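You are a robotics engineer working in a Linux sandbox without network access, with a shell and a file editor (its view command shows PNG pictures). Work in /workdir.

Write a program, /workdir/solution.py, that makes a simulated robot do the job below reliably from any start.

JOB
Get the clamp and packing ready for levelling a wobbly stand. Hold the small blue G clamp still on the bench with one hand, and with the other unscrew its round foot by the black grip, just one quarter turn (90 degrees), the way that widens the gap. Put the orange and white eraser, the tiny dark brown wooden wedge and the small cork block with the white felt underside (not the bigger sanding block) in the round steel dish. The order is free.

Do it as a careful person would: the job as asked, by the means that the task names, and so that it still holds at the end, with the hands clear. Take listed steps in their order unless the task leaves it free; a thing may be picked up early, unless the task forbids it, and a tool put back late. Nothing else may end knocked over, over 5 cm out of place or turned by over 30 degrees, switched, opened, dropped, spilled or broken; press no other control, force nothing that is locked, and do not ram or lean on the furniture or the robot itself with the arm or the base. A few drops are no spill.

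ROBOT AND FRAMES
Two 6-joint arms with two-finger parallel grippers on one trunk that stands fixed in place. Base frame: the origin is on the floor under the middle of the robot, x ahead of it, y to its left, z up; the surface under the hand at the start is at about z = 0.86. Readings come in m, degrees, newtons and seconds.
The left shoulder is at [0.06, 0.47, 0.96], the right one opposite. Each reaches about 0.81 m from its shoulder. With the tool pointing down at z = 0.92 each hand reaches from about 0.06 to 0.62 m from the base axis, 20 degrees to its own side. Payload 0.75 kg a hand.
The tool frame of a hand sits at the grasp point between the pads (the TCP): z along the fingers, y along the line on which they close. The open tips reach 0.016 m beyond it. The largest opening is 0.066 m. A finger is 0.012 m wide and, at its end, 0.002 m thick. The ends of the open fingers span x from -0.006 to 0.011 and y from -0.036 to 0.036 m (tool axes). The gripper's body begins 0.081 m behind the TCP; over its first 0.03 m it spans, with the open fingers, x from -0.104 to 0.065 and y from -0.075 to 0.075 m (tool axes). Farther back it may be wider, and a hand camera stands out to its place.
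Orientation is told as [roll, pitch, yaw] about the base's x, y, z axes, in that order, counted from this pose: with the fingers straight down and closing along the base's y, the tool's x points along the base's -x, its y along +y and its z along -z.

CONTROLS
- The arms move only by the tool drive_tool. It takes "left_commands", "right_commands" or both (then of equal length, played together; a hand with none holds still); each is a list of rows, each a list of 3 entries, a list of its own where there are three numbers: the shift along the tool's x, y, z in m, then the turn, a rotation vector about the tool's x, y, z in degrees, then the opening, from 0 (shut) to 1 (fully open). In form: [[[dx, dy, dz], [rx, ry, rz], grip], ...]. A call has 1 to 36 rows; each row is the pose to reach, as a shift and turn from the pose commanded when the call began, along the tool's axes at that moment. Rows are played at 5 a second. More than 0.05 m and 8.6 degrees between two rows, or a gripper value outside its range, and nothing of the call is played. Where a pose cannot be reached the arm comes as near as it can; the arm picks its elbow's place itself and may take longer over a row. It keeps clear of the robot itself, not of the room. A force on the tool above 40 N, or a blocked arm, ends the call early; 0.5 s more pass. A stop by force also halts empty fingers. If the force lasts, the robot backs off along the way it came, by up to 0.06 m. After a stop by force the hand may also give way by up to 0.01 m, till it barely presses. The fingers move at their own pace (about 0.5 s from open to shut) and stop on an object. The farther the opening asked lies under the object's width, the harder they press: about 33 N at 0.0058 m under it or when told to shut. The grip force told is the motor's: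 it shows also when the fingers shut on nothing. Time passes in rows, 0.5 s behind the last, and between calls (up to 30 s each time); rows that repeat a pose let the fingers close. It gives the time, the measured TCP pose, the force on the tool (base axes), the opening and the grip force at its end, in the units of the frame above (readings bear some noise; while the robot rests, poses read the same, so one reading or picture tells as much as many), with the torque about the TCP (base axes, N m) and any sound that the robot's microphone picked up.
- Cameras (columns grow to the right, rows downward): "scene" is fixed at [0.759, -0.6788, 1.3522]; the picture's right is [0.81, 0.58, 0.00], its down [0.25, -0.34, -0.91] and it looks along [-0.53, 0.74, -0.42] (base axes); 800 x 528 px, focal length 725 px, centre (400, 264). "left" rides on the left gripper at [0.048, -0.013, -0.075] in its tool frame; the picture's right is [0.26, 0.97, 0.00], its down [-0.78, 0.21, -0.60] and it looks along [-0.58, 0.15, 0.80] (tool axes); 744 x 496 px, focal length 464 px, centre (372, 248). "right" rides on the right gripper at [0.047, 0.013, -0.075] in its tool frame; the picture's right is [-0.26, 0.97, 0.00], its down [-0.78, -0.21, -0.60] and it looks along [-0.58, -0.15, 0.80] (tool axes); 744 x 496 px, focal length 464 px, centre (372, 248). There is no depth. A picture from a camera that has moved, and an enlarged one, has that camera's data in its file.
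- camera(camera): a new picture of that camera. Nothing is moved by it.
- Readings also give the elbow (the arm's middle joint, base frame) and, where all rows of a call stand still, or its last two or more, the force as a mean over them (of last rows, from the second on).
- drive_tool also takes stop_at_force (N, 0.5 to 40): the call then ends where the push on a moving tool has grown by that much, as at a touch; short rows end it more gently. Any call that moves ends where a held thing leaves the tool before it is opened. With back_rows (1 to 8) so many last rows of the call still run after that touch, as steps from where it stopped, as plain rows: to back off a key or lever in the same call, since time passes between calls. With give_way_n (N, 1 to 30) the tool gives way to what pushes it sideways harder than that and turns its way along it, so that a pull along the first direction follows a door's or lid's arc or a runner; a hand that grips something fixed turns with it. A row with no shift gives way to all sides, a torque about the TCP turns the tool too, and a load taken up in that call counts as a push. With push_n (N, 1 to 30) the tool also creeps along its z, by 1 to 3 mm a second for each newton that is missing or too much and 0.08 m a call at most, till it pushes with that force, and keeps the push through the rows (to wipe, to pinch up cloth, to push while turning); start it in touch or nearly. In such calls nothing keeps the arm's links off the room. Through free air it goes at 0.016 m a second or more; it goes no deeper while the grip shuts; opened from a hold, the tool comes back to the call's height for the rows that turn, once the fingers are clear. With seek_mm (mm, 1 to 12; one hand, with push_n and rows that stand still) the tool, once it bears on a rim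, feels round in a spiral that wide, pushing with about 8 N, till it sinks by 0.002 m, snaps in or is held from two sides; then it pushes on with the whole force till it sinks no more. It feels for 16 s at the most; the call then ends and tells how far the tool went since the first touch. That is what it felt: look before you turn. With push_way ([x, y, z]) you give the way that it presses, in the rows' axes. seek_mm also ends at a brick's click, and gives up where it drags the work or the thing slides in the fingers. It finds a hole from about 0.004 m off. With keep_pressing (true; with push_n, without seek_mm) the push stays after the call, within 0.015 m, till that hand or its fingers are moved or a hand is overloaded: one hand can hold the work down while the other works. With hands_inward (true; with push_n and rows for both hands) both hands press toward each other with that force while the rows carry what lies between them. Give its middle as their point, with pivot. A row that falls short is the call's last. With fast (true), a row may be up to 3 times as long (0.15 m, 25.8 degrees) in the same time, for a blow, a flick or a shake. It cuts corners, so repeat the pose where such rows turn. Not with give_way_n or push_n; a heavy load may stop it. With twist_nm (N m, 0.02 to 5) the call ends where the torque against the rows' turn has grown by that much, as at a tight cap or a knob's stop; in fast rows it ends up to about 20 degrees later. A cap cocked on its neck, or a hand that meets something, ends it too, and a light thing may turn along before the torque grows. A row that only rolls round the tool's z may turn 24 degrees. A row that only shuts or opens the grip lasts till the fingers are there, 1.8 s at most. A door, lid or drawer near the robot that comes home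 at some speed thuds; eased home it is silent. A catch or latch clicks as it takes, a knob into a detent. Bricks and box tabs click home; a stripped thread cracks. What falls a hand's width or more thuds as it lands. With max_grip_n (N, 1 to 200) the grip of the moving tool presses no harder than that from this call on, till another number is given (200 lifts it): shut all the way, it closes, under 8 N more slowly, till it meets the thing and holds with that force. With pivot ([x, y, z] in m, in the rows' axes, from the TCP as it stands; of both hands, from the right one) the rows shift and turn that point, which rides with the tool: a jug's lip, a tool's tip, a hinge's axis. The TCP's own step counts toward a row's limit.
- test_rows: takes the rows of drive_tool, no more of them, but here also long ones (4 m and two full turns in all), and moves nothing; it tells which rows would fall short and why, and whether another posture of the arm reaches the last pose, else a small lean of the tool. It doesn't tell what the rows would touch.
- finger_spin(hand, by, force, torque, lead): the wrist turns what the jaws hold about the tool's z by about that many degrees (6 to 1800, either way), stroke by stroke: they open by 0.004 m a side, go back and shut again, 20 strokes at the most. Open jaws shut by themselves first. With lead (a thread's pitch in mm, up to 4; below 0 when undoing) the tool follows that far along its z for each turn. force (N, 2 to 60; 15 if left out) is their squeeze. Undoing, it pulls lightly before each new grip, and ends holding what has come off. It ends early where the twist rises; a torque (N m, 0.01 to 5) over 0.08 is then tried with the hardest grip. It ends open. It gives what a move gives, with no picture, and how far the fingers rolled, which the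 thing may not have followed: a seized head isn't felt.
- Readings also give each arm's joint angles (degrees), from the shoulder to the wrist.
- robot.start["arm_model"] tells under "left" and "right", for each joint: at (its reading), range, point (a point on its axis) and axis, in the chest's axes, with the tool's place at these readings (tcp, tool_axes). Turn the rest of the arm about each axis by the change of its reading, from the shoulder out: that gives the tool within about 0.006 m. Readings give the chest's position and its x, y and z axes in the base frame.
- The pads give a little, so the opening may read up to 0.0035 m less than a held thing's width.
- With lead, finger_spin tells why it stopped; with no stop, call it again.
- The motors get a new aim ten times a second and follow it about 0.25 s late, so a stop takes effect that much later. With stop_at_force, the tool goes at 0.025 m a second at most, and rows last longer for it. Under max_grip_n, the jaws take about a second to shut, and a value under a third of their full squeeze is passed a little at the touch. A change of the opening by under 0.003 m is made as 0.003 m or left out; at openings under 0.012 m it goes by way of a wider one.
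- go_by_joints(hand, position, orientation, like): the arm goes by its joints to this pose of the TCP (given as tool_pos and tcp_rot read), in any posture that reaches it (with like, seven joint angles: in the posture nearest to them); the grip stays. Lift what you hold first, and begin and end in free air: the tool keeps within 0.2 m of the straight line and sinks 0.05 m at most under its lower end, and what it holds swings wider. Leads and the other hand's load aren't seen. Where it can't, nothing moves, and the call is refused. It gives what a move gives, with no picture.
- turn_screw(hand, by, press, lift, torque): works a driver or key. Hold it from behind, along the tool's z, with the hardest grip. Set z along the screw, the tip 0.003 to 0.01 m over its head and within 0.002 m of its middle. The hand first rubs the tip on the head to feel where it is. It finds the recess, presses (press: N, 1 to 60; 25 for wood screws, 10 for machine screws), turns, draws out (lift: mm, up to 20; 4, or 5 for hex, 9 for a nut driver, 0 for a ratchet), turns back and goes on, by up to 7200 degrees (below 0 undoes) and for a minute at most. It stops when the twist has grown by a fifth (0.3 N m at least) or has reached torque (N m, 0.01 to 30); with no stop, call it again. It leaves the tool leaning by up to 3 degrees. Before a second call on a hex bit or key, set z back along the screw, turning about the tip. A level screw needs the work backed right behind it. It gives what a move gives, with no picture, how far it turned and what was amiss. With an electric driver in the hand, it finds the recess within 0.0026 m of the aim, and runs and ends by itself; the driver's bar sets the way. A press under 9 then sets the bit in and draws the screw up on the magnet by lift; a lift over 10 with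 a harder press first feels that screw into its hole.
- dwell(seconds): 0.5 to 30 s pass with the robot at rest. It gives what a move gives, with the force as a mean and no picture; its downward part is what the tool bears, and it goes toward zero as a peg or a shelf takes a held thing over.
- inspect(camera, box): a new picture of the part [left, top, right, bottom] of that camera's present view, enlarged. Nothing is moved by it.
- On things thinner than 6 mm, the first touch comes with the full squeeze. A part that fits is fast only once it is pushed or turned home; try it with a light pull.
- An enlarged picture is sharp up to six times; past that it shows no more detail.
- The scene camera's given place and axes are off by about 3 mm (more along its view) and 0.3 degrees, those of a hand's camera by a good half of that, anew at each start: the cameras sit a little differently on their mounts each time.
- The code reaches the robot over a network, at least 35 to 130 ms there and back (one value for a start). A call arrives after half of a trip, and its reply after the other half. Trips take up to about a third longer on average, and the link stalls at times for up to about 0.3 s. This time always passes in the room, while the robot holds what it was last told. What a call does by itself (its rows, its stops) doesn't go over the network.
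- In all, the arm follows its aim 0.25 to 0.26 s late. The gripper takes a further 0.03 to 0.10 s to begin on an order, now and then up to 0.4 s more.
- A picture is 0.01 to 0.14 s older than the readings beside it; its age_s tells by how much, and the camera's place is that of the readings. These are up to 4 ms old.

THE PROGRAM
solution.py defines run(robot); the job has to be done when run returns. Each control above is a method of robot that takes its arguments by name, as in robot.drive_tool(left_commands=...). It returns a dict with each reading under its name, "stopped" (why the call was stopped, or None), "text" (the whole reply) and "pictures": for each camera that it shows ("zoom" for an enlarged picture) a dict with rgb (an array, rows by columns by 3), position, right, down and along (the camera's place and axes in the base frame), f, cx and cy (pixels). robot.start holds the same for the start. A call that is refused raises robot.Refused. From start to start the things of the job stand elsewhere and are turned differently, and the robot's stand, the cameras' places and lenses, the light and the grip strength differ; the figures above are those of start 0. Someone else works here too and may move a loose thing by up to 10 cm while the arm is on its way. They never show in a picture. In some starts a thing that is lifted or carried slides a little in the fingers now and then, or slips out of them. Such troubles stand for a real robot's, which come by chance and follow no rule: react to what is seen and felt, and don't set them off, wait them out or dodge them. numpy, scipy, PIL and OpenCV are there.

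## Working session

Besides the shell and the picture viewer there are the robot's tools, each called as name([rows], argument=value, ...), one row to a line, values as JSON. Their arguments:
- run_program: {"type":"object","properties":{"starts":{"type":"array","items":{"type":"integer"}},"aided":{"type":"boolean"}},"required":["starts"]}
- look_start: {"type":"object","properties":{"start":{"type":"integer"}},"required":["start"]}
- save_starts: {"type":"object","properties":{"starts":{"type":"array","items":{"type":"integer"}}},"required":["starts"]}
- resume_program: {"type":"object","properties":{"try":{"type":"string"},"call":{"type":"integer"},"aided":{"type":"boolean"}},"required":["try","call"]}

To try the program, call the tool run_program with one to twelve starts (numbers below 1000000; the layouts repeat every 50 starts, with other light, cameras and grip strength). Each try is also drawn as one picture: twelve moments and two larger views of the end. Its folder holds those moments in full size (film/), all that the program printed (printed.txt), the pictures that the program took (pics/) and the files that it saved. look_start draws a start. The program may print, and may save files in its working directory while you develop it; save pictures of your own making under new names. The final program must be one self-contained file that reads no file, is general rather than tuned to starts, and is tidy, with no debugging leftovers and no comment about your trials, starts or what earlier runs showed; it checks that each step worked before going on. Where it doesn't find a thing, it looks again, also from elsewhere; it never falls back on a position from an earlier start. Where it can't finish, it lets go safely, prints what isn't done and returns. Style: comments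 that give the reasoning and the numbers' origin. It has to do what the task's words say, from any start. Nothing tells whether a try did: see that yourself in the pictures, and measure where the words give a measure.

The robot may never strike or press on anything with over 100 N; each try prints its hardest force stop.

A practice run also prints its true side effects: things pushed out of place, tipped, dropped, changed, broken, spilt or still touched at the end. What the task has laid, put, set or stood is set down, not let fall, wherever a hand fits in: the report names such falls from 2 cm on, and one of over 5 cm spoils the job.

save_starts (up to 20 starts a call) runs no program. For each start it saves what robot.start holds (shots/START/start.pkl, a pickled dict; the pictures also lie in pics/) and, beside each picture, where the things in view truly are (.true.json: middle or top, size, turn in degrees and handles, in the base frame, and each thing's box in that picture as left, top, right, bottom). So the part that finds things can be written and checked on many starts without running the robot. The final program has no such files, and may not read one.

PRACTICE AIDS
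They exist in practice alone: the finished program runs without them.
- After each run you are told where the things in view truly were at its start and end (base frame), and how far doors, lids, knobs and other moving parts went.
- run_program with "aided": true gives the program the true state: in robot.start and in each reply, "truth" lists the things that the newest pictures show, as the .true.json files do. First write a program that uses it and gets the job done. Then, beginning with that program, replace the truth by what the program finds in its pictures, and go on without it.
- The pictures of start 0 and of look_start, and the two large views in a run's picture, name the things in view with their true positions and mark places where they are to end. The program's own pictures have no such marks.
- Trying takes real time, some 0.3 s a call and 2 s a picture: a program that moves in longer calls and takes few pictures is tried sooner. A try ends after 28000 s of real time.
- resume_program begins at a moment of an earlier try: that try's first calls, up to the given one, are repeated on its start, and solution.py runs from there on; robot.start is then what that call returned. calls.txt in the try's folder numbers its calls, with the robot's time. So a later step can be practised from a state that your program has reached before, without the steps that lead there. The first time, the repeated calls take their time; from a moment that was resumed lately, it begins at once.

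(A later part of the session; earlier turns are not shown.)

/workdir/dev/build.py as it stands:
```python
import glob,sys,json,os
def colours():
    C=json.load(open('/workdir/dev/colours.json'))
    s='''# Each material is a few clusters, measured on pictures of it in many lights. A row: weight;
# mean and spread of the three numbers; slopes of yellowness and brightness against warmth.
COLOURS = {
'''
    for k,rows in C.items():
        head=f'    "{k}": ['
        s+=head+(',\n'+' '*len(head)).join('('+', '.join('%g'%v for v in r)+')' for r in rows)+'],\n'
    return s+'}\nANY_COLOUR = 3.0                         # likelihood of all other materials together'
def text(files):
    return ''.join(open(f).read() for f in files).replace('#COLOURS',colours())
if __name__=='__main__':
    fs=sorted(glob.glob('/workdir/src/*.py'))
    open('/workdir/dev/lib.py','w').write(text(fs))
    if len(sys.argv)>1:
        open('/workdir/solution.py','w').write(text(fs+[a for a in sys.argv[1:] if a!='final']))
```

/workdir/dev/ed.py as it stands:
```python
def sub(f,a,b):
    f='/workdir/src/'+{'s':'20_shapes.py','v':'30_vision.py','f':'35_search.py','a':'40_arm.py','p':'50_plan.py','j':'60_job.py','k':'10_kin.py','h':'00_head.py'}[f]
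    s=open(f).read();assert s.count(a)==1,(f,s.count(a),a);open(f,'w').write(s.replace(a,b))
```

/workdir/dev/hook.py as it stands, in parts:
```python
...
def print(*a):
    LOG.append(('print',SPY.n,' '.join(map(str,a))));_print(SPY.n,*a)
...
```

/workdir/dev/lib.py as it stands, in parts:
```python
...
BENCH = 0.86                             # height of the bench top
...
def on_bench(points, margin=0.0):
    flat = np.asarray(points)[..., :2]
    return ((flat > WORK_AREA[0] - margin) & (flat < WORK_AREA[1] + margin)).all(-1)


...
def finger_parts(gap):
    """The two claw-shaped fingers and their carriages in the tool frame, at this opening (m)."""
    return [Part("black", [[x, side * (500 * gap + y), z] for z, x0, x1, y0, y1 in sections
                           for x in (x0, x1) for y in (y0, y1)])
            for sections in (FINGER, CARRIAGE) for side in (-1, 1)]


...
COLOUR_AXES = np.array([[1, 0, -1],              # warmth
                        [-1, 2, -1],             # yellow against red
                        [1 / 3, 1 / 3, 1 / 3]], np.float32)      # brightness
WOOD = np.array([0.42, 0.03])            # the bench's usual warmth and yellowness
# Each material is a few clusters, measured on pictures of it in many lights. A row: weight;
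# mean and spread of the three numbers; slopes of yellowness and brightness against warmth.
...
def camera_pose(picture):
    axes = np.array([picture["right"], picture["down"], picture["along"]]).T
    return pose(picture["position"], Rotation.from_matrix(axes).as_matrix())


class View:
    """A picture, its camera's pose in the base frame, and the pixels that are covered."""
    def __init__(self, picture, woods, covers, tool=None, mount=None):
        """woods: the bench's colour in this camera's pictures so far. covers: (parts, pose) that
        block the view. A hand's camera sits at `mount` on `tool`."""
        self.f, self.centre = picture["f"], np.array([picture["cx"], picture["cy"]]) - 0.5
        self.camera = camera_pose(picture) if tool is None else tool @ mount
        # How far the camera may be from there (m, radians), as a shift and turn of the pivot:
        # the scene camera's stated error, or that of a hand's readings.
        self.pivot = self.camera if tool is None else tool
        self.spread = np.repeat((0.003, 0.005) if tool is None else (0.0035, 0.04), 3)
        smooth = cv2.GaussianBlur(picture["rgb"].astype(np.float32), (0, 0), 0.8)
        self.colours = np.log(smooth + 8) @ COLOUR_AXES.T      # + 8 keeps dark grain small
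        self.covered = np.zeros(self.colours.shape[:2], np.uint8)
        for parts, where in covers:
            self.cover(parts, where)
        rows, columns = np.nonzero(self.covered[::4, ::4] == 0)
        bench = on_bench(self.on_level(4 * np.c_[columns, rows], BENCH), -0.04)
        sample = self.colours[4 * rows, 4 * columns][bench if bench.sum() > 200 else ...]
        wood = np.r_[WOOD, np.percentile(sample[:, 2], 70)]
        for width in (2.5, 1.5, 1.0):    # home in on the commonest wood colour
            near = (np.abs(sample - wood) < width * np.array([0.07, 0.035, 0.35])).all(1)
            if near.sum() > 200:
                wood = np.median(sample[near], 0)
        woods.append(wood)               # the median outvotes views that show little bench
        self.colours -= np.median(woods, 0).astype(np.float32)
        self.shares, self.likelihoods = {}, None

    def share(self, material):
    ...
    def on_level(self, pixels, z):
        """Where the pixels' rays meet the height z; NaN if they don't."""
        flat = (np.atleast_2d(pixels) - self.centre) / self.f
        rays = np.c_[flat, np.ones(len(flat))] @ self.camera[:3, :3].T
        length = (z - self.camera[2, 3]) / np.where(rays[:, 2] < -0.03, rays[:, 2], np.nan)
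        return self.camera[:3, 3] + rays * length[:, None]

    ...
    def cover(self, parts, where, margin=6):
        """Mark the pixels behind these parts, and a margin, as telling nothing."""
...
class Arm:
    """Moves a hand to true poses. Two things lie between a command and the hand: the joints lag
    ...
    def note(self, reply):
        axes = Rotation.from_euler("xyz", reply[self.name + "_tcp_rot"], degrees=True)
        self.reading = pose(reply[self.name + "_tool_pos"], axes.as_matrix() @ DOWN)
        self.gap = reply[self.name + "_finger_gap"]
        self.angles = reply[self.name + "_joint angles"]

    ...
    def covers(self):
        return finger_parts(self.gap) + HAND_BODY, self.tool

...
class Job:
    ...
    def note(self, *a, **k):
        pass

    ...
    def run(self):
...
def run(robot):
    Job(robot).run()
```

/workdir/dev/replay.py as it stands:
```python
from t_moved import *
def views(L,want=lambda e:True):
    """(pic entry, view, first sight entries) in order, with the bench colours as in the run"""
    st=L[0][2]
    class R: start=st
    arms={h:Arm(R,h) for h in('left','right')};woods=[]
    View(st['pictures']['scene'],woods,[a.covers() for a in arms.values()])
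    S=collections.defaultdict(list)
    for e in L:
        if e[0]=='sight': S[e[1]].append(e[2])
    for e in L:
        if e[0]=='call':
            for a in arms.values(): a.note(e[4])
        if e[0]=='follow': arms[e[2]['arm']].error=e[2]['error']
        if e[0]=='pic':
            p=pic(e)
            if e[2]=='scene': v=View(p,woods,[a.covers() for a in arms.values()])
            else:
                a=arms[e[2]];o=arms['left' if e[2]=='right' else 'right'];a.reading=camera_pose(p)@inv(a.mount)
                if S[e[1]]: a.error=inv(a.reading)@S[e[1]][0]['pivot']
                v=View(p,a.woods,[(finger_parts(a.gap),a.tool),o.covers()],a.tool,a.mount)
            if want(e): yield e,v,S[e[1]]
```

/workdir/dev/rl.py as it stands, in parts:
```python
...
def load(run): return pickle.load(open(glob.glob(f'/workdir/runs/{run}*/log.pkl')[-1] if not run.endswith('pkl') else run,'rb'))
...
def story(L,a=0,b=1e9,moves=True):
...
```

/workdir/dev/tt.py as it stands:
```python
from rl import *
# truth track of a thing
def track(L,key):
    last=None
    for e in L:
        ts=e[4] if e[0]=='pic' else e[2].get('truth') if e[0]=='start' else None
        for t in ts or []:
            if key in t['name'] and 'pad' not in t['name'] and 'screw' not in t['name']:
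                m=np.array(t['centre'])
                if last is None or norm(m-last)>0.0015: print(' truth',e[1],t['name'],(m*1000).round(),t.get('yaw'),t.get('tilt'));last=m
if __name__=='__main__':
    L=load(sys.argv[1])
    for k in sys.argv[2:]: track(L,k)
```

```bash
cd /workdir/dev; cat > t_wood2.py <<'E'
from replay import *
from multiprocessing import Pool
def raw(p,covers):
    v=View.__new__(View);v.f=p['f'];v.centre=np.array([p['cx'],p['cy']])-.5;v.camera=camera_pose(p)
    v.colours=np.log(cv2.GaussianBlur(p['rgb'].astype(np.float32),(0,0),0.8)+8)@COLOUR_AXES.T;v.covered=np.zeros(v.colours.shape[:2],np.uint8)
    for c in covers: v.cover(*c)
    r,c=np.nonzero(v.covered[::8,::8]==0);P=v.on_level(8*np.c_[c,r],BENCH);b=on_bench(P,-0.04)
    return v.colours[8*r,8*c][b].astype(np.float16),P[b].astype(np.float16)
def one(d):
    L=pickle.load(open(d+'/log.pkl','rb'));st=L[0][2];out=[];T={t['name']:t for t in st['truth']}
    class R: start=st
    arms={h:Arm(R,h) for h in('left','right')}
    def add(n,h,p,by):
        s,P=raw(p,[a.covers() for a in arms.values()] if h=='scene' else [(finger_parts(arms[h].gap),arms[h].tool)])
        free=np.ones(len(s),bool)
        for t in T.values(): free&=norm(P[:,:2]-t['centre'][:2],axis=1)>(0.15 if 'dish' in t['name'] else 0.09)
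        out.append(dict(run=d[14:],n=n,h=h,s=s,free=free,by=by))
    for h in('scene','left','right'): add(0,h,st['pictures'][h],'start')
    for e in L:
        if e[0]=='call':
            for a in arms.values(): a.note(e[4])
        if e[0]=='pic' and e[1]<200: T.update({t['name']:t for t in e[4]});add(e[1],e[2],pic(e),'align' if 'align' in e[5] else 'in_hand' if 'in_hand' in e[5] else 'over')
    return out
if __name__=='__main__':
    with Pool(2) as p: R=sum(p.map(one,sorted(sum([glob.glob(f'/workdir/runs/{a}*') for a in sys.argv[1:]],[])),1),[])
    pickle.dump(R,open('wood.pkl','wb'));print(len(R))
E
time python t_wood2.py 009_ 010_ 011_ 015_ 023_ 024_
cat > t_wood3.py <<'E'
import pickle,collections,numpy as np
np.set_printoptions(suppress=True,linewidth=200,precision=3)
R=pickle.load(open('wood.pkl','rb'));G=collections.defaultdict(list)
for r in R: r['s']=r['s'].astype(np.float32);G[r['run'],r['h']].append(r)
SC=np.array([0.07,0.035,0.35])
def home(s,w,widths=(2.5,1.5,1.0)):
    for width in widths:
        near=(np.abs(s-w)<width*SC).all(1)
        if near.sum()>50: w=np.median(s[near],0)
    return w,near.sum()
TR={}
for k,g in G.items():
    s=np.concatenate([r['s'][r['free']] for r in g]);TR[k]=home(s,np.percentile(s,60,axis=0),(2.5,1.5,1,1))[0]
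def old(s): return home(s,np.r_[0.42,0.03,np.percentile(s[:,2],70)])
def perc(p,widths):
    return lambda s:home(s,np.percentile(s,p,axis=0),widths)
def pair(p,widths,k=0.3):
    def f(s):
        z=s[:,0]+k*s[:,2];lo,hi=np.percentile(z,p);return home(s,np.median(s[(z>=lo)&(z<=hi)],0),widths)
    return f
def ev(name,f,weighted=False):
    bad=collections.Counter();n=collections.Counter();run=[];E=[]
    for k,g in G.items():
        ws=[];cs=[]
        for r in g:
            if len(r['s'])<50 or r['by']=='start' and k[1]!='scene': continue
            w,c=f(r['s']);ws.append(w);cs.append(c);key=r['by'] if k[1]!='scene' else 'scene';n[key]+=1;bad[key]+=(np.abs(w-TR[k])>SC).any()
            m=np.median(np.repeat(ws,np.array(cs)//50+1,0) if weighted else ws,0);E.append(np.abs(m-TR[k])/SC)
            if E[-1].max()>1: run.append((k[0][1:].replace('start',''),k[1][0],r['n']))
    print(name,{k:f'{bad[k]}/{n[k]}' for k in n},'running bad',len(run),np.percentile(np.max(E,1),[50,90,99]).round(2),run[:8])
if __name__=='__main__':
    A=np.array(list(TR.values()));print(A.mean(0),A.std(0),A.min(0),A.max(0))
    ev('old',old)
    for p in(60,70,80): ev(f'perc{p}',perc(p,(2.5,1.5,1)));ev(f'perc{p} narrow',perc(p,(1.5,1,1)))
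    for p in((50,90),(60,90),(70,95)):
        for k in(0.15,0.3): ev(f'pair{p} {k}',pair(p,(1.5,1,1),k))
E
python t_wood3.py | cut -c1-330
```

```text
3203
[0.455 0.044 5.076] [0.062 0.027 0.085] [ 0.313 -0.018  4.797] [0.67  0.119 5.367]
old {'scene': '0/459', 'over': '63/888', 'align': '135/1425', 'in_hand': '100/325'} running bad 156 [0.18 0.59 3.26] [('10_13', 'l', 15), ('10_13', 'l', 20), ('10_13', 'l', 23), ('10_15', 'r', 70), ('10_18', 'l', 19), ('10_18', 'l', 22), ('15_22', 'r', 63), ('15_22', 'r', 65)]
perc60 {'scene': '0/459', 'over': '13/888', 'align': '169/1425', 'in_hand': '180/325'} running bad 80 [0.18 0.54 1.29] [('09_19', 'r', 89), ('09_19', 'r', 94), ('09_19', 'r', 97), ('09_19', 'r', 103), ('09_19', 'r', 123), ('09_8', 'r', 73), ('10_13', 'l', 15), ('10_13', 'l', 20)]
perc60 narrow {'scene': '0/459', 'over': '19/888', 'align': '177/1425', 'in_hand': '171/325'} running bad 99 [0.18 0.61 1.44] [('09_19', 'r', 89), ('09_19', 'r', 94), ('09_19', 'r', 97), ('09_19', 'r', 103), ('09_19', 'r', 123), ('09_8', 'r', 73), ('10_13', 'l', 15), ('10_13', 'l', 20)]
perc70 {'scene': '0/459', 'over': '20/888', 'align': '162/1425', 'in_hand': '186/325'} running bad 88 [0.18 0.56 1.39] [('09_19', 'r', 89), ('09_19', 'r', 94), ('09_19', 'r', 97), ('09_19', 'r', 103), ('09_19', 'r', 123), ('09_8', 'r', 73), ('10_13', 'l', 15), ('10_13', 'l', 20)]
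perc70 narrow {'scene': '0/459', 'over': '54/888', 'align': '192/1425', 'in_hand': '174/325'} running bad 220 [0.19 0.74 2.25] [('09_0', 'r', 89), ('09_19', 'r', 81), ('09_19', 'r', 86), ('09_19', 'r', 89), ('09_19', 'r', 94), ('09_19', 'r', 97), ('09_19', 'r', 103), ('09_19', 'r', 123)]
perc80 {'scene': '0/459', 'over': '42/888', 'align': '191/1425', 'in_hand': '208/325'} running bad 148 [0.2  0.65 2.18] [('09_19', 'r', 81), ('09_19', 'r', 86), ('09_19', 'r', 89), ('09_19', 'r', 94), ('09_19', 'r', 97), ('09_19', 'r', 103), ('09_19', 'r', 123), ('09_19', 'r', 125)]
perc80 narrow {'scene': '11/459', 'over': '176/888', 'align': '268/1425', 'in_hand': '196/325'} running bad 448 [0.22 1.51 2.86] [('09_0', 'r', 73), ('09_0', 'r', 75), ('09_0', 'r', 78), ('09_0', 'r', 81), ('09_0', 'r', 86), ('09_0', 'r', 89), ('09_0', 'r', 95), ('09_0', 'r', 110)]
pair(50, 90) 0.15 {'scene': '0/459', 'over': '44/888', 'align': '183/1425', 'in_hand': '182/325'} running bad 196 [0.19 0.76 2.15] [('09_19', 'r', 81), ('09_19', 'r', 86), ('09_19', 'r', 89), ('09_19', 'r', 94), ('09_19', 'r', 97), ('09_19', 'r', 103), ('09_19', 'r', 123), ('09_19', 'r', 125)]
pair(50, 90) 0.3 {'scene': '0/459', 'over': '36/888', 'align': '168/1425', 'in_hand': '167/325'} running bad 173 [0.18 0.7  2.08] [('09_19', 'r', 81), ('09_19', 'r', 86), ('09_19', 'r', 89), ('09_19', 'r', 94), ('09_19', 'r', 97), ('09_19', 'r', 103), ('09_19', 'r', 123), ('09_19', 'r', 125)]
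pair(60, 90) 0.15 {'scene': '0/459', 'over': '77/888', 'align': '197/1425', 'in_hand': '178/325'} running bad 271 [0.2  0.9  2.42] [('09_0', 'r', 81), ('09_0', 'r', 86), ('09_0', 'r', 89), ('09_0', 'r', 95), ('09_0', 'r', 110), ('09_19', 'r', 81), ('09_19', 'r', 83), ('09_19', 'r', 86)]
pair(60, 90) 0.3 {'scene': '0/459', 'over': '58/888', 'align': '181/1425', 'in_hand': '173/325'} running bad 267 [0.19 0.83 2.28] [('09_0', 'r', 86), ('09_0', 'r', 89), ('09_0', 'r', 95), ('09_19', 'r', 81), ('09_19', 'r', 83), ('09_19', 'r', 86), ('09_19', 'r', 89), ('09_19', 'r', 94)]
pair(70, 95) 0.15 {'scene': '9/459', 'over': '151/888', 'align': '267/1425', 'in_hand': '198/325'} running bad 410 [0.25 1.41 2.79] [('09_0', 'r', 73), ('09_0', 'r', 75), ('09_0', 'r', 78), ('09_0', 'r', 81), ('09_0', 'r', 86), ('09_0', 'r', 89), ('09_0', 'r', 95), ('09_0', 'r', 110)]
pair(70, 95) 0.3 {'scene': '2/459', 'over': '129/888', 'align': '230/1425', 'in_hand': '178/325'} running bad 376 [0.21 1.24 2.66] [('09_0', 'r', 73), ('09_0', 'r', 75), ('09_0', 'r', 78), ('09_0', 'r', 81), ('09_0', 'r', 86), ('09_0', 'r', 89), ('09_0', 'r', 95), ('09_0', 'r', 110)]
real	0m20.996s
user	0m38.778s
sys	0m2.051s
```

```bash
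cd /workdir/dev; cat > t_wood4.py <<'E'
from t_wood3 import *
def ev2(name,f,start,close):
    run=[];E=[];first=[]
    for k,g in G.items():
        pool=[];m=None
        for r in g:
            if r['by']=='start' and k[1]!='scene':
                if start: pool.append(r['s'])
                continue
            if r['by'] in('over','start') or close:
                pool.append(r['s'][::1]);m=f(np.concatenate(pool))[0]
            if m is None: continue
            E.append(np.abs(m-TR[k])/SC)
            if E[-1].max()>1: run.append((k[0][1:].replace('start',''),k[1][0],r['n'],(m-TR[k]).round(2)))
    print(name,start,close,'running bad',len(run),np.percentile(np.max(E,1),[50,90,99,100]).round(2),run[:4])
for p in (50,60,70):
  for w in((2.5,1.5,1),(2.5,1.5,1,1,1)):
    for start in(0,1):
        ev2(f'perc{p} {len(w)}',perc(p,w),start,0)
ev2('perc60',perc(60,(2.5,1.5,1)),0,1)
f=perc(60,(2.5,1.5,1))
for k,g in G.items():
    for r in g:
        if r['by']=='over' and len(r['s'])>50:
            w,c=f(r['s'])
            if (np.abs(w-TR[k])>SC).any(): print(k,r['n'],len(r['s']),c,(w-TR[k]).round(2))
E
python t_wood4.py | cut -c1-330
```

```text
perc50 3 0 0 running bad 83 [0.17 0.56 1.1  1.28] [('10_13', 'l', 7, array([ 0.06, -0.04, -0.13], dtype=float32)), ('10_13', 'l', 9, array([ 0.06, -0.04, -0.13], dtype=float32)), ('10_13', 'l', 12, array([ 0.06, -0.04, -0.13], dtype=float32)), ('10_13', 'l', 15, array([ 0.06, -0.04, -0.13], dtype=float32))]
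perc50 3 1 0 running bad 71 [0.17 0.61 1.21 1.28] [('15_22', 'r', 63, array([-0.07, -0.03, -0.02], dtype=float32)), ('15_22', 'r', 65, array([-0.07, -0.03, -0.02], dtype=float32)), ('15_22', 'r', 68, array([-0.07, -0.03, -0.02], dtype=float32)), ('15_22', 'r', 71, array([-0.07, -0.03, -0.02], dtype=float32))]
perc50 5 0 0 running bad 77 [0.18 0.57 1.26 1.42] [('10_13', 'l', 7, array([ 0.06, -0.04, -0.14], dtype=float32)), ('10_13', 'l', 9, array([ 0.06, -0.04, -0.14], dtype=float32)), ('10_13', 'l', 12, array([ 0.06, -0.04, -0.14], dtype=float32)), ('10_13', 'l', 15, array([ 0.06, -0.04, -0.14], dtype=float32))]
perc50 5 1 0 running bad 77 [0.17 0.62 1.26 1.34] [('10_13', 'l', 7, array([ 0.06, -0.04, -0.14], dtype=float32)), ('10_13', 'l', 9, array([ 0.06, -0.04, -0.14], dtype=float32)), ('10_13', 'l', 12, array([ 0.06, -0.04, -0.14], dtype=float32)), ('10_13', 'l', 15, array([ 0.06, -0.04, -0.14], dtype=float32))]
perc60 3 0 0 running bad 79 [0.17 0.56 1.17 1.49] [('10_13', 'l', 7, array([ 0.06, -0.04, -0.13], dtype=float32)), ('10_13', 'l', 9, array([ 0.06, -0.04, -0.13], dtype=float32)), ('10_13', 'l', 12, array([ 0.06, -0.04, -0.13], dtype=float32)), ('10_13', 'l', 15, array([ 0.06, -0.04, -0.13], dtype=float32))]
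perc60 3 1 0 running bad 71 [0.17 0.62 1.19 1.28] [('15_22', 'r', 63, array([-0.07, -0.03, -0.03], dtype=float32)), ('15_22', 'r', 65, array([-0.07, -0.03, -0.03], dtype=float32)), ('15_22', 'r', 68, array([-0.07, -0.03, -0.03], dtype=float32)), ('15_22', 'r', 71, array([-0.07, -0.03, -0.03], dtype=float32))]
perc60 5 0 0 running bad 85 [0.18 0.57 1.26 1.62] [('10_13', 'l', 7, array([ 0.06, -0.04, -0.14], dtype=float32)), ('10_13', 'l', 9, array([ 0.06, -0.04, -0.14], dtype=float32)), ('10_13', 'l', 12, array([ 0.06, -0.04, -0.14], dtype=float32)), ('10_13', 'l', 15, array([ 0.06, -0.04, -0.14], dtype=float32))]
perc60 5 1 0 running bad 77 [0.17 0.62 1.28 1.34] [('10_13', 'l', 7, array([ 0.06, -0.04, -0.14], dtype=float32)), ('10_13', 'l', 9, array([ 0.06, -0.04, -0.14], dtype=float32)), ('10_13', 'l', 12, array([ 0.06, -0.04, -0.14], dtype=float32)), ('10_13', 'l', 15, array([ 0.06, -0.04, -0.14], dtype=float32))]
perc70 3 0 0 running bad 91 [0.17 0.58 1.18 1.77] [('10_13', 'l', 7, array([ 0.06, -0.04, -0.13], dtype=float32)), ('10_13', 'l', 9, array([ 0.06, -0.04, -0.13], dtype=float32)), ('10_13', 'l', 12, array([ 0.06, -0.04, -0.13], dtype=float32)), ('10_13', 'l', 15, array([ 0.06, -0.04, -0.13], dtype=float32))]
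perc70 3 1 0 running bad 71 [0.18 0.62 1.21 1.29] [('15_22', 'r', 63, array([-0.07, -0.03, -0.03], dtype=float32)), ('15_22', 'r', 65, array([-0.07, -0.03, -0.03], dtype=float32)), ('15_22', 'r', 68, array([-0.07, -0.03, -0.03], dtype=float32)), ('15_22', 'r', 71, array([-0.07, -0.03, -0.03], dtype=float32))]
perc70 5 0 0 running bad 97 [0.18 0.58 1.25 2.04] [('10_13', 'l', 7, array([ 0.06, -0.04, -0.14], dtype=float32)), ('10_13', 'l', 9, array([ 0.06, -0.04, -0.14], dtype=float32)), ('10_13', 'l', 12, array([ 0.06, -0.04, -0.14], dtype=float32)), ('10_13', 'l', 15, array([ 0.06, -0.04, -0.14], dtype=float32))]
perc70 5 1 0 running bad 77 [0.17 0.62 1.29 1.34] [('10_13', 'l', 7, array([ 0.06, -0.04, -0.14], dtype=float32)), ('10_13', 'l', 9, array([ 0.06, -0.04, -0.14], dtype=float32)), ('10_13', 'l', 12, array([ 0.06, -0.04, -0.14], dtype=float32)), ('10_13', 'l', 15, array([ 0.06, -0.04, -0.14], dtype=float32))]
perc60 0 1 running bad 84 [0.17 0.51 1.3  2.25] [('09_19', 'r', 94, array([ 0.11,  0.02, -0.18], dtype=float32)), ('09_19', 'r', 97, array([ 0.11,  0.02, -0.18], dtype=float32)), ('10_13', 'l', 7, array([ 0.06, -0.04, -0.13], dtype=float32)), ('10_13', 'l', 12, array([ 0.07, -0.04, -0.16], dtype=float32))]
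('010_start13', 'left') 7 2937 1381 [ 0.07 -0.04 -0.16]
('010_start2', 'left') 7 2585 1100 [ 0.08 -0.03 -0.21]
('011_start12', 'right') 64 3494 887 [ 0.1   0.01 -0.11]
('011_start12', 'right') 100 3438 772 [ 0.07  0.01 -0.09]
('015_start12', 'right') 67 3487 917 [ 0.1   0.01 -0.1 ]
('015_start22', 'right') 94 2504 777 [-0.07 -0.03  0.01]
('015_start26', 'left') 176 1228 400 [ 0.02 -0.04 -0.11]
('023_start16', 'right') 9 3439 1351 [-0.08 -0.03 -0.09]
('023_start16', 'right') 83 3490 1339 [-0.09 -0.03  0.02]
('023_start16', 'right') 104 3062 1118 [-0.06 -0.04 -0.24]
('023_start66', 'right') 5 3469 1164 [-0.07 -0.04 -0.02]
('023_start66', 'right') 63 3474 1007 [-0.07 -0.03 -0.04]
('023_start66', 'right') 84 3035 953 [-0.05 -0.05 -0.26]
```

```bash
cd /workdir/dev; cat > e3.py <<'E'
from ed import sub
sub('v','''WOOD = np.array([0.42, 0.03])            # the bench's usual warmth and yellowness
''','''GRAIN = np.array([0.07, 0.035, 0.35])    # how much the bench's wood varies in them
''')
sub('v','''        rows, columns = np.nonzero(self.covered[::4, ::4] == 0)
        bench = on_bench(self.on_level(4 * np.c_[columns, rows], BENCH), -0.04)
        sample = self.colours[4 * rows, 4 * columns][bench if bench.sum() > 200 else ...]
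        wood = np.r_[WOOD, np.percentile(sample[:, 2], 70)]
        for width in (2.5, 1.5, 1.0):    # home in on the commonest wood colour
            near = (np.abs(sample - wood) < width * np.array([0.07, 0.035, 0.35])).all(1)
            if near.sum() > 200:
                wood = np.median(sample[near], 0)
        woods.append(wood)               # the median outvotes views that show little bench
        self.colours -= np.median(woods, 0).astype(np.float32)
        self.shares, self.likelihoods = {}, None
''','''        if not woods or self.pivot[2, 3] > BENCH + 0.12:         # lower views show too little bench
            woods.append(self.bench_colour())
        self.colours -= np.median(woods, 0).astype(np.float32)
        self.shares, self.likelihoods = {}, None

    def bench_colour(self):
        """The commonest colour on the bench. The search for it begins a little on the warm and
        bright side, away from the steel dish and the shadows."""
        rows, columns = np.nonzero(self.covered[::4, ::4] == 0)
        bench = on_bench(self.on_level(4 * np.c_[columns, rows], BENCH), -0.04)
        sample = self.colours[4 * rows, 4 * columns][bench if bench.sum() > 200 else ...]
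        wood = np.percentile(sample, 60, axis=0)
        for width in (2.5, 1.5, 1.0):
            near = (np.abs(sample - wood) < width * GRAIN).all(1)
            if near.sum() > 200:
                wood = np.median(sample[near], 0)
        return wood
''')
E
python e3.py; python build.py; python - <<'E'
from t_wood3 import *
f=perc(60,(2.5,1.5,1));n=0
for k,g in G.items():
    r=g[0]
    if k[1]!='scene':
        n+=1
        if len(r['s'])<50: print(k,'few');continue
        w,c=f(r['s'])
        if (np.abs(w-TR[k])>1.3*SC).any(): print(k,len(r['s']),c,(w-TR[k]).round(2))
print(n)
E
python t_learn.py 024_start72 024_start51; python - <<'E'
from tt import *
R=pickle.load(open('learn.pkl','rb'))
for run in('024_start72','024_start51'):
    print(run,[(r['n'],r['h'][0],r['m'][:2],r['q'] and round(r['q'],2)) for r in R if r['run']==run and r['g']<0.03][:60])
L=load('024_start72');story(L,300,466,moves=False)
E
```

```text
('023_start66', 'right') 3654 1395 [-0.07 -0.05 -0.01]
106
024_start72 [(5, 'r', 'st', np.float64(0.92)), (9, 'r', 'st', np.float64(0.94)), (33, 'r', 'co', np.float64(0.71)), (37, 'r', 'co', np.float64(0.71)), (60, 'l', 'ma', np.float64(0.99)), (64, 'l', 'st', np.float64(0.94)), (66, 'l', 'st', np.float64(0.95)), (70, 'l', 'or', np.float64(0.89)), (72, 'l', 'st', np.float64(0.96)), (75, 'l', 'or', np.float64(0.78)), (78, 'l', 'or', np.float64(0.81)), (93, 'l', 'st', np.float64(0.95)), (95, 'l', 'ma', np.float64(0.99)), (97, 'l', 'st', np.float64(0.88)), (100, 'l', 'ma', np.float64(0.98)), (103, 'l', 'ma', np.float64(0.97)), (118, 'l', 'st', np.float64(0.93)), (122, 'r', 'co', np.float64(0.69)), (124, 'r', 'co', np.float64(0.92)), (142, 'r', 'st', np.float64(0.9)), (146, 'r', 'st', np.float64(0.87)), (166, 'r', 'st', np.float64(0.88)), (176, 'r', 'st',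 np.float64(0.85)), (190, 'r', 'st', np.float64(0.91)), (200, 'r', 'st', np.float64(0.86)), (214, 'r', 'st', np.float64(0.91)), (224, 'r', 'st', np.float64(0.86)), (238, 'r', 'st', np.float64(0.9)), (248, 'r', 'st', np.float64(0.87)), (262, 'r', 'st', np.float64(0.92)), (272, 'r', 'st', np.float64(0.86)), (285, 'l', 'bl', np.float64(0.86)), (287, 'l', 'bl', np.float64(0.84)), (290, 'l', 'bl', np.float64(0.79)), (298, 'l', 'bl', np.float64(0.84)), (300, 'l', 'bl', np.float64(0.84)), (303, 'l', 'bl', np.float64(0.79)), (311, 'r', 'bl', np.float64(0.86)), (312, 'r', 'bl', np.float64(0.86)), (313, 'r', 'bl', np.float64(0.86)), (314, 'r', 'bl', np.float64(0.87)), (316, 'r', 'bl', np.float64(0.82)), (319, 'r', 'bl', np.float64(0.68)), (326, 'r', 'bl', np.float64(0.74)), (333, 'l', 'bl', np.float64(0.88)), (335, 'l', 'bl', np.float64(0.83)), (338, 'l', 'bl', np.float64(0.78)), (344, 'r', 'bl', np.float64(0.65)), (345, 'r', 'bl', np.float64(0.63)), (346, 'r', 'bl', np.float64(0.65)), (347, 'r', 'bl', np.float64(0.69)), (349, 'r', 'bl', np.float64(0.64)), (356, 'l', 'bl', np.float64(0.83)), (358, 'l', 'bl', np.float64(0.81)), (361, 'l', 'bl', np.float64(0.76)), (367, 'r', 'bl', np.float64(0.69)), (368, 'r', 'bl', np.float64(0.72)), (369, 'r', 'bl', np.float64(0.68)), (370, 'r', 'bl', np.float64(0.66)), (372, 'r', 'bl', np.float64(0.66))]
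024_start51 [(5, 'r', 'st', np.float64(0.88)), (7, 'r', 'co', np.float64(0.89)), (10, 'l', 'ma', np.float64(0.97)), (12, 'l', 'st', np.float64(0.95)), (16, 'l', 'st', np.float64(0.91)), (35, 'r', 'st', np.float64(0.89)), (38, 'l', 'or', np.float64(0.93)), (42, 'l', 'or', np.float64(0.98)), (57, 'r', 'st', np.float64(0.91)), (61, 'l', 'or', np.float64(0.9)), (76, 'r', 'st', np.float64(0.9)), (80, 'l', 'or', np.float64(0.91)), (95, 'r', 'st', np.float64(0.85)), (98, 'l', 'ma', np.float64(0.99)), (102, 'l', 'ma', np.float64(0.99)), (125, 'r', 'st', np.float64(0.87)), (129, 'l', 'ma', np.float64(0.99)), (152, 'r', 'st', np.float64(0.89)), (156, 'l', 'ma', np.float64(0.99)), (179, 'r', 'st', np.float64(0.91)), (181, 'r', 'co', np.float64(0.78)), (183, 'r', 'st', np.float64(0.89)), (186, 'r', 'co', np.float64(0.86)), (189, 'r', 'co', np.float64(0.86)), (202, 'r', 'st', np.float64(0.85)), (205, 'l', 'bl', np.float64(0.79)), (209, 'l', 'bl', np.float64(0.81)), (226, 'r', 'st', np.float64(0.84)), (230, 'l', 'bl', np.float64(0.84)), (232, 'l', 'bl', np.float64(0.8)), (247, 'r', 'st', np.float64(0.93)), (251, 'l', 'bl', np.float64(0.83)), (253, 'l', 'bl', np.float64(0.83)), (268, 'r', 'st', np.float64(0.87)), (272, 'l', 'or', np.float64(0.98)), (287, 'r', 'st', np.float64(0.92)), (291, 'l', 'or', np.float64(0.9)), (306, 'r', 'st', np.float64(0.86)), (310, 'l', 'or', np.float64(0.92)), (325, 'r', 'st', np.float64(0.88)), (329, 'l', 'ma', np.float64(0.99)), (352, 'r', 'st', np.float64(0.83)), (356, 'l', 'ma', np.float64(0.99)), (379, 'r', 'st', np.float64(0.91)), (383, 'l', 'ma', np.float64(0.98)), (406, 'r', 'st', np.float64(0.88)), (410, 'l', 'bl', np.float64(0.8)), (412, 'l', 'bl', np.float64(0.83)), (427, 'r', 'st', np.float64(0.84)), (431, 'l', 'bl', np.float64(0.83)), (433, 'l',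 'bl', np.float64(0.81)), (448, 'r', 'st', np.float64(0.92)), (452, 'l', 'bl', np.float64(0.84)), (454, 'l', 'bl', np.float64(0.84)), (469, 'r', 'st', np.float64(0.87))]
301 l grip 31.6 -> 32.0 F 0.1 [8.0, -11.5, -1.4]
307 l grip 0.0 -> 15.8 F 32.6 [11.8, -16.0, 0.2]
311 angle 1.1383402727350465 truth 0.0
312 angle 0.1342011897196116 truth 0.0
313 angle 1.4777447450175138 truth 0.0
314 angle 1.5835047796510864 truth 0.0
314 grip {'expected': 0.0, 'angle': 1.58}
314 stroke {'by': 22.5, 'roll': 1.48, 'lean': 25.0, 'cost': 0.42}
317 r grip 31.0 -> 31.0 F 0.0 [19.3, 13.9, 1.2]
321 r grip 0.0 -> 18.7 F 33.0 [-17.5, -16.0, -1.5]
323 r grip 27.7 -> 28.1 F 0.1 [9.6, 9.3, -5.8]
325 r grip 66.0 -> 65.9 F 0.0 [13.1, 11.4, -1.2]
326 the clamp is out of sight
328 l grip 24.8 -> 24.8 F 0.0 [-6.0, 8.5, 1.5]
336 l grip 31.6 -> 31.7 F 0.0 [8.5, -12.5, -1.4]
340 l grip 0.0 -> 15.8 F 33.5 [-2.0, 0.8, 7.3]
344 angle None truth 23.1
345 angle None truth 23.1
346 angle None truth 23.1
347 angle None truth 23.1
347 grip {'expected': 23.98, 'angle': None}
347 stroke {'by': 22.5, 'roll': -21.02, 'lean': 25.0, 'cost': 0.24}
349 the clamp is out of sight
351 l grip 24.8 -> 24.8 F 0.2 [1.6, -3.2, 5.4]
359 l grip 31.6 -> 32.0 F 0.2 [6.8, -11.7, -1.8]
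363 l grip 0.0 -> 15.8 F 33.1 [-3.7, 2.8, 6.8]
367 angle None truth 23.1
368 angle None truth 23.1
369 angle None truth 23.1
370 angle None truth 23.1
370 grip {'expected': 23.98, 'angle': None}
370 stroke {'by': 22.5, 'roll': -21.02, 'lean': 25.0, 'cost': 0.24}
373 r grip 31.0 -> 31.0 F 0.1 [-26.1, -15.5, -5.6]
378 r grip 0.0 -> 18.7 F 32.8 [11.7, 6.1, 6.4]
380 r grip 27.7 -> 28.1 F 0.0 [15.7, 13.5, -4.6]
382 r grip 66.0 -> 65.9 F 0.1 [2.5, 3.2, -4.9]
383 angle 43.59094049117172 truth 46.1
383 grip {'expected': 46.48, 'angle': 43.59}
383 stroke {'by': 23.94, 'roll': -1.41, 'lean': 25.0, 'cost': 0.32}
386 r grip 31.0 -> 31.0 F 0.0 [-12.8, -8.2, -2.5]
393 r grip 0.0 -> 18.7 F 32.8 [16.6, 14.9, 0.1]
395 r grip 27.7 -> 28.1 F 0.0 [8.1, 6.6, -6.8]
397 r grip 66.0 -> 65.9 F 0.0 [13.7, 12.3, -1.8]
398 angle 65.84270681766334 truth 69.1
398 grip {'expected': 67.53, 'angle': 65.84}
398 stroke {'by': 12.82, 'roll': -16.66, 'lean': 25.0, 'cost': 0.43}
400 the clamp is out of sight
402 l grip 24.8 -> 24.8 F 0.0 [-1.2, -0.5, 3.8]
410 l grip 31.6 -> 31.7 F 0.0 [10.3, -14.5, 1.3]
414 l grip 0.0 -> 15.8 F 33.3 [-7.6, 9.2, 1.0]
418 angle None truth 69.1
419 angle None truth 69.1
420 angle None truth 69.1
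421 angle None truth 69.1
421 grip {'expected': 65.84, 'angle': None}
421 stroke {'by': 12.82, 'roll': -16.66, 'lean': 25.0, 'cost': 0.43}
424 r grip 31.0 -> 31.0 F 0.0 [-20.5, -12.6, -3.4]
431 r grip 0.0 -> 20.2 F 33.2 [-17.3, -16.8, 0.0]
433 r grip 29.2 -> 29.2 F 0.9 [18.6, 14.3, -2.1]
435 r grip 66.0 -> 65.9 F 0.0 [4.0, 3.6, -5.7]
436 angle 99.3185054868374 truth 69.2
436 grip {'expected': 78.66, 'angle': 99.32}
436 stroke {'by': -7.84, 'roll': 9.32, 'lean': 25.0, 'cost': 0.01}
439 r grip 31.0 -> 31.0 F 0.1 [11.4, 7.7, -1.3]
444 r grip 0.0 -> 19.8 F 33.4 [-7.9, -8.4, 2.7]
446 r grip 28.8 -> 28.8 F 0.0 [-13.0, -10.8, -0.7]
448 r grip 66.0 -> 65.9 F 0.0 [10.0, 9.8, -3.5]
449 angle 96.96366377801631 truth 60.6
449 grip {'expected': 91.48, 'angle': 96.96}
449 stroke {'by': -5.49, 'roll': 6.96, 'lean': 25.0, 'cost': 0.0}
452 r grip 31.0 -> 31.0 F 0.0 [10.1, 6.4, -2.4]
456 r grip 0.0 -> 19.1 F 33.2 [-5.1, -7.6, 3.2]
458 r grip 28.1 -> 28.1 F 0.0 [-13.1, -10.1, 0.0]
460 r grip 66.0 -> 65.9 F 0.1 [8.8, 7.6, -4.2]
461 angle 92.44949360255312 truth 53.1
461 grip {'expected': 91.48, 'angle': 92.45}
464 l grip 24.8 -> 24.8 F 0.0 [1.9, -3.3, 5.4]
466 Not done: the cork block isn't seen in the dish
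```

```bash
cd /workdir/dev; cat > e4.py <<'E'
from ed import sub
sub('f','''    octagon repeats every 45 degrees, so the answer is the one nearest to `expected`."""''','''    octagon repeats every 45 degrees. As a stroke can slip but hardly overshoot, the answer is
    taken from 30 degrees under `expected` to 15 over it."""''')
sub('f','- expected + 22.5) % 45 - 22.5','- expected + 30) % 45 - 30')
E
python e4.py; cd ..; python dev/build.py dev/hook.py
```

```text
(no output)
```

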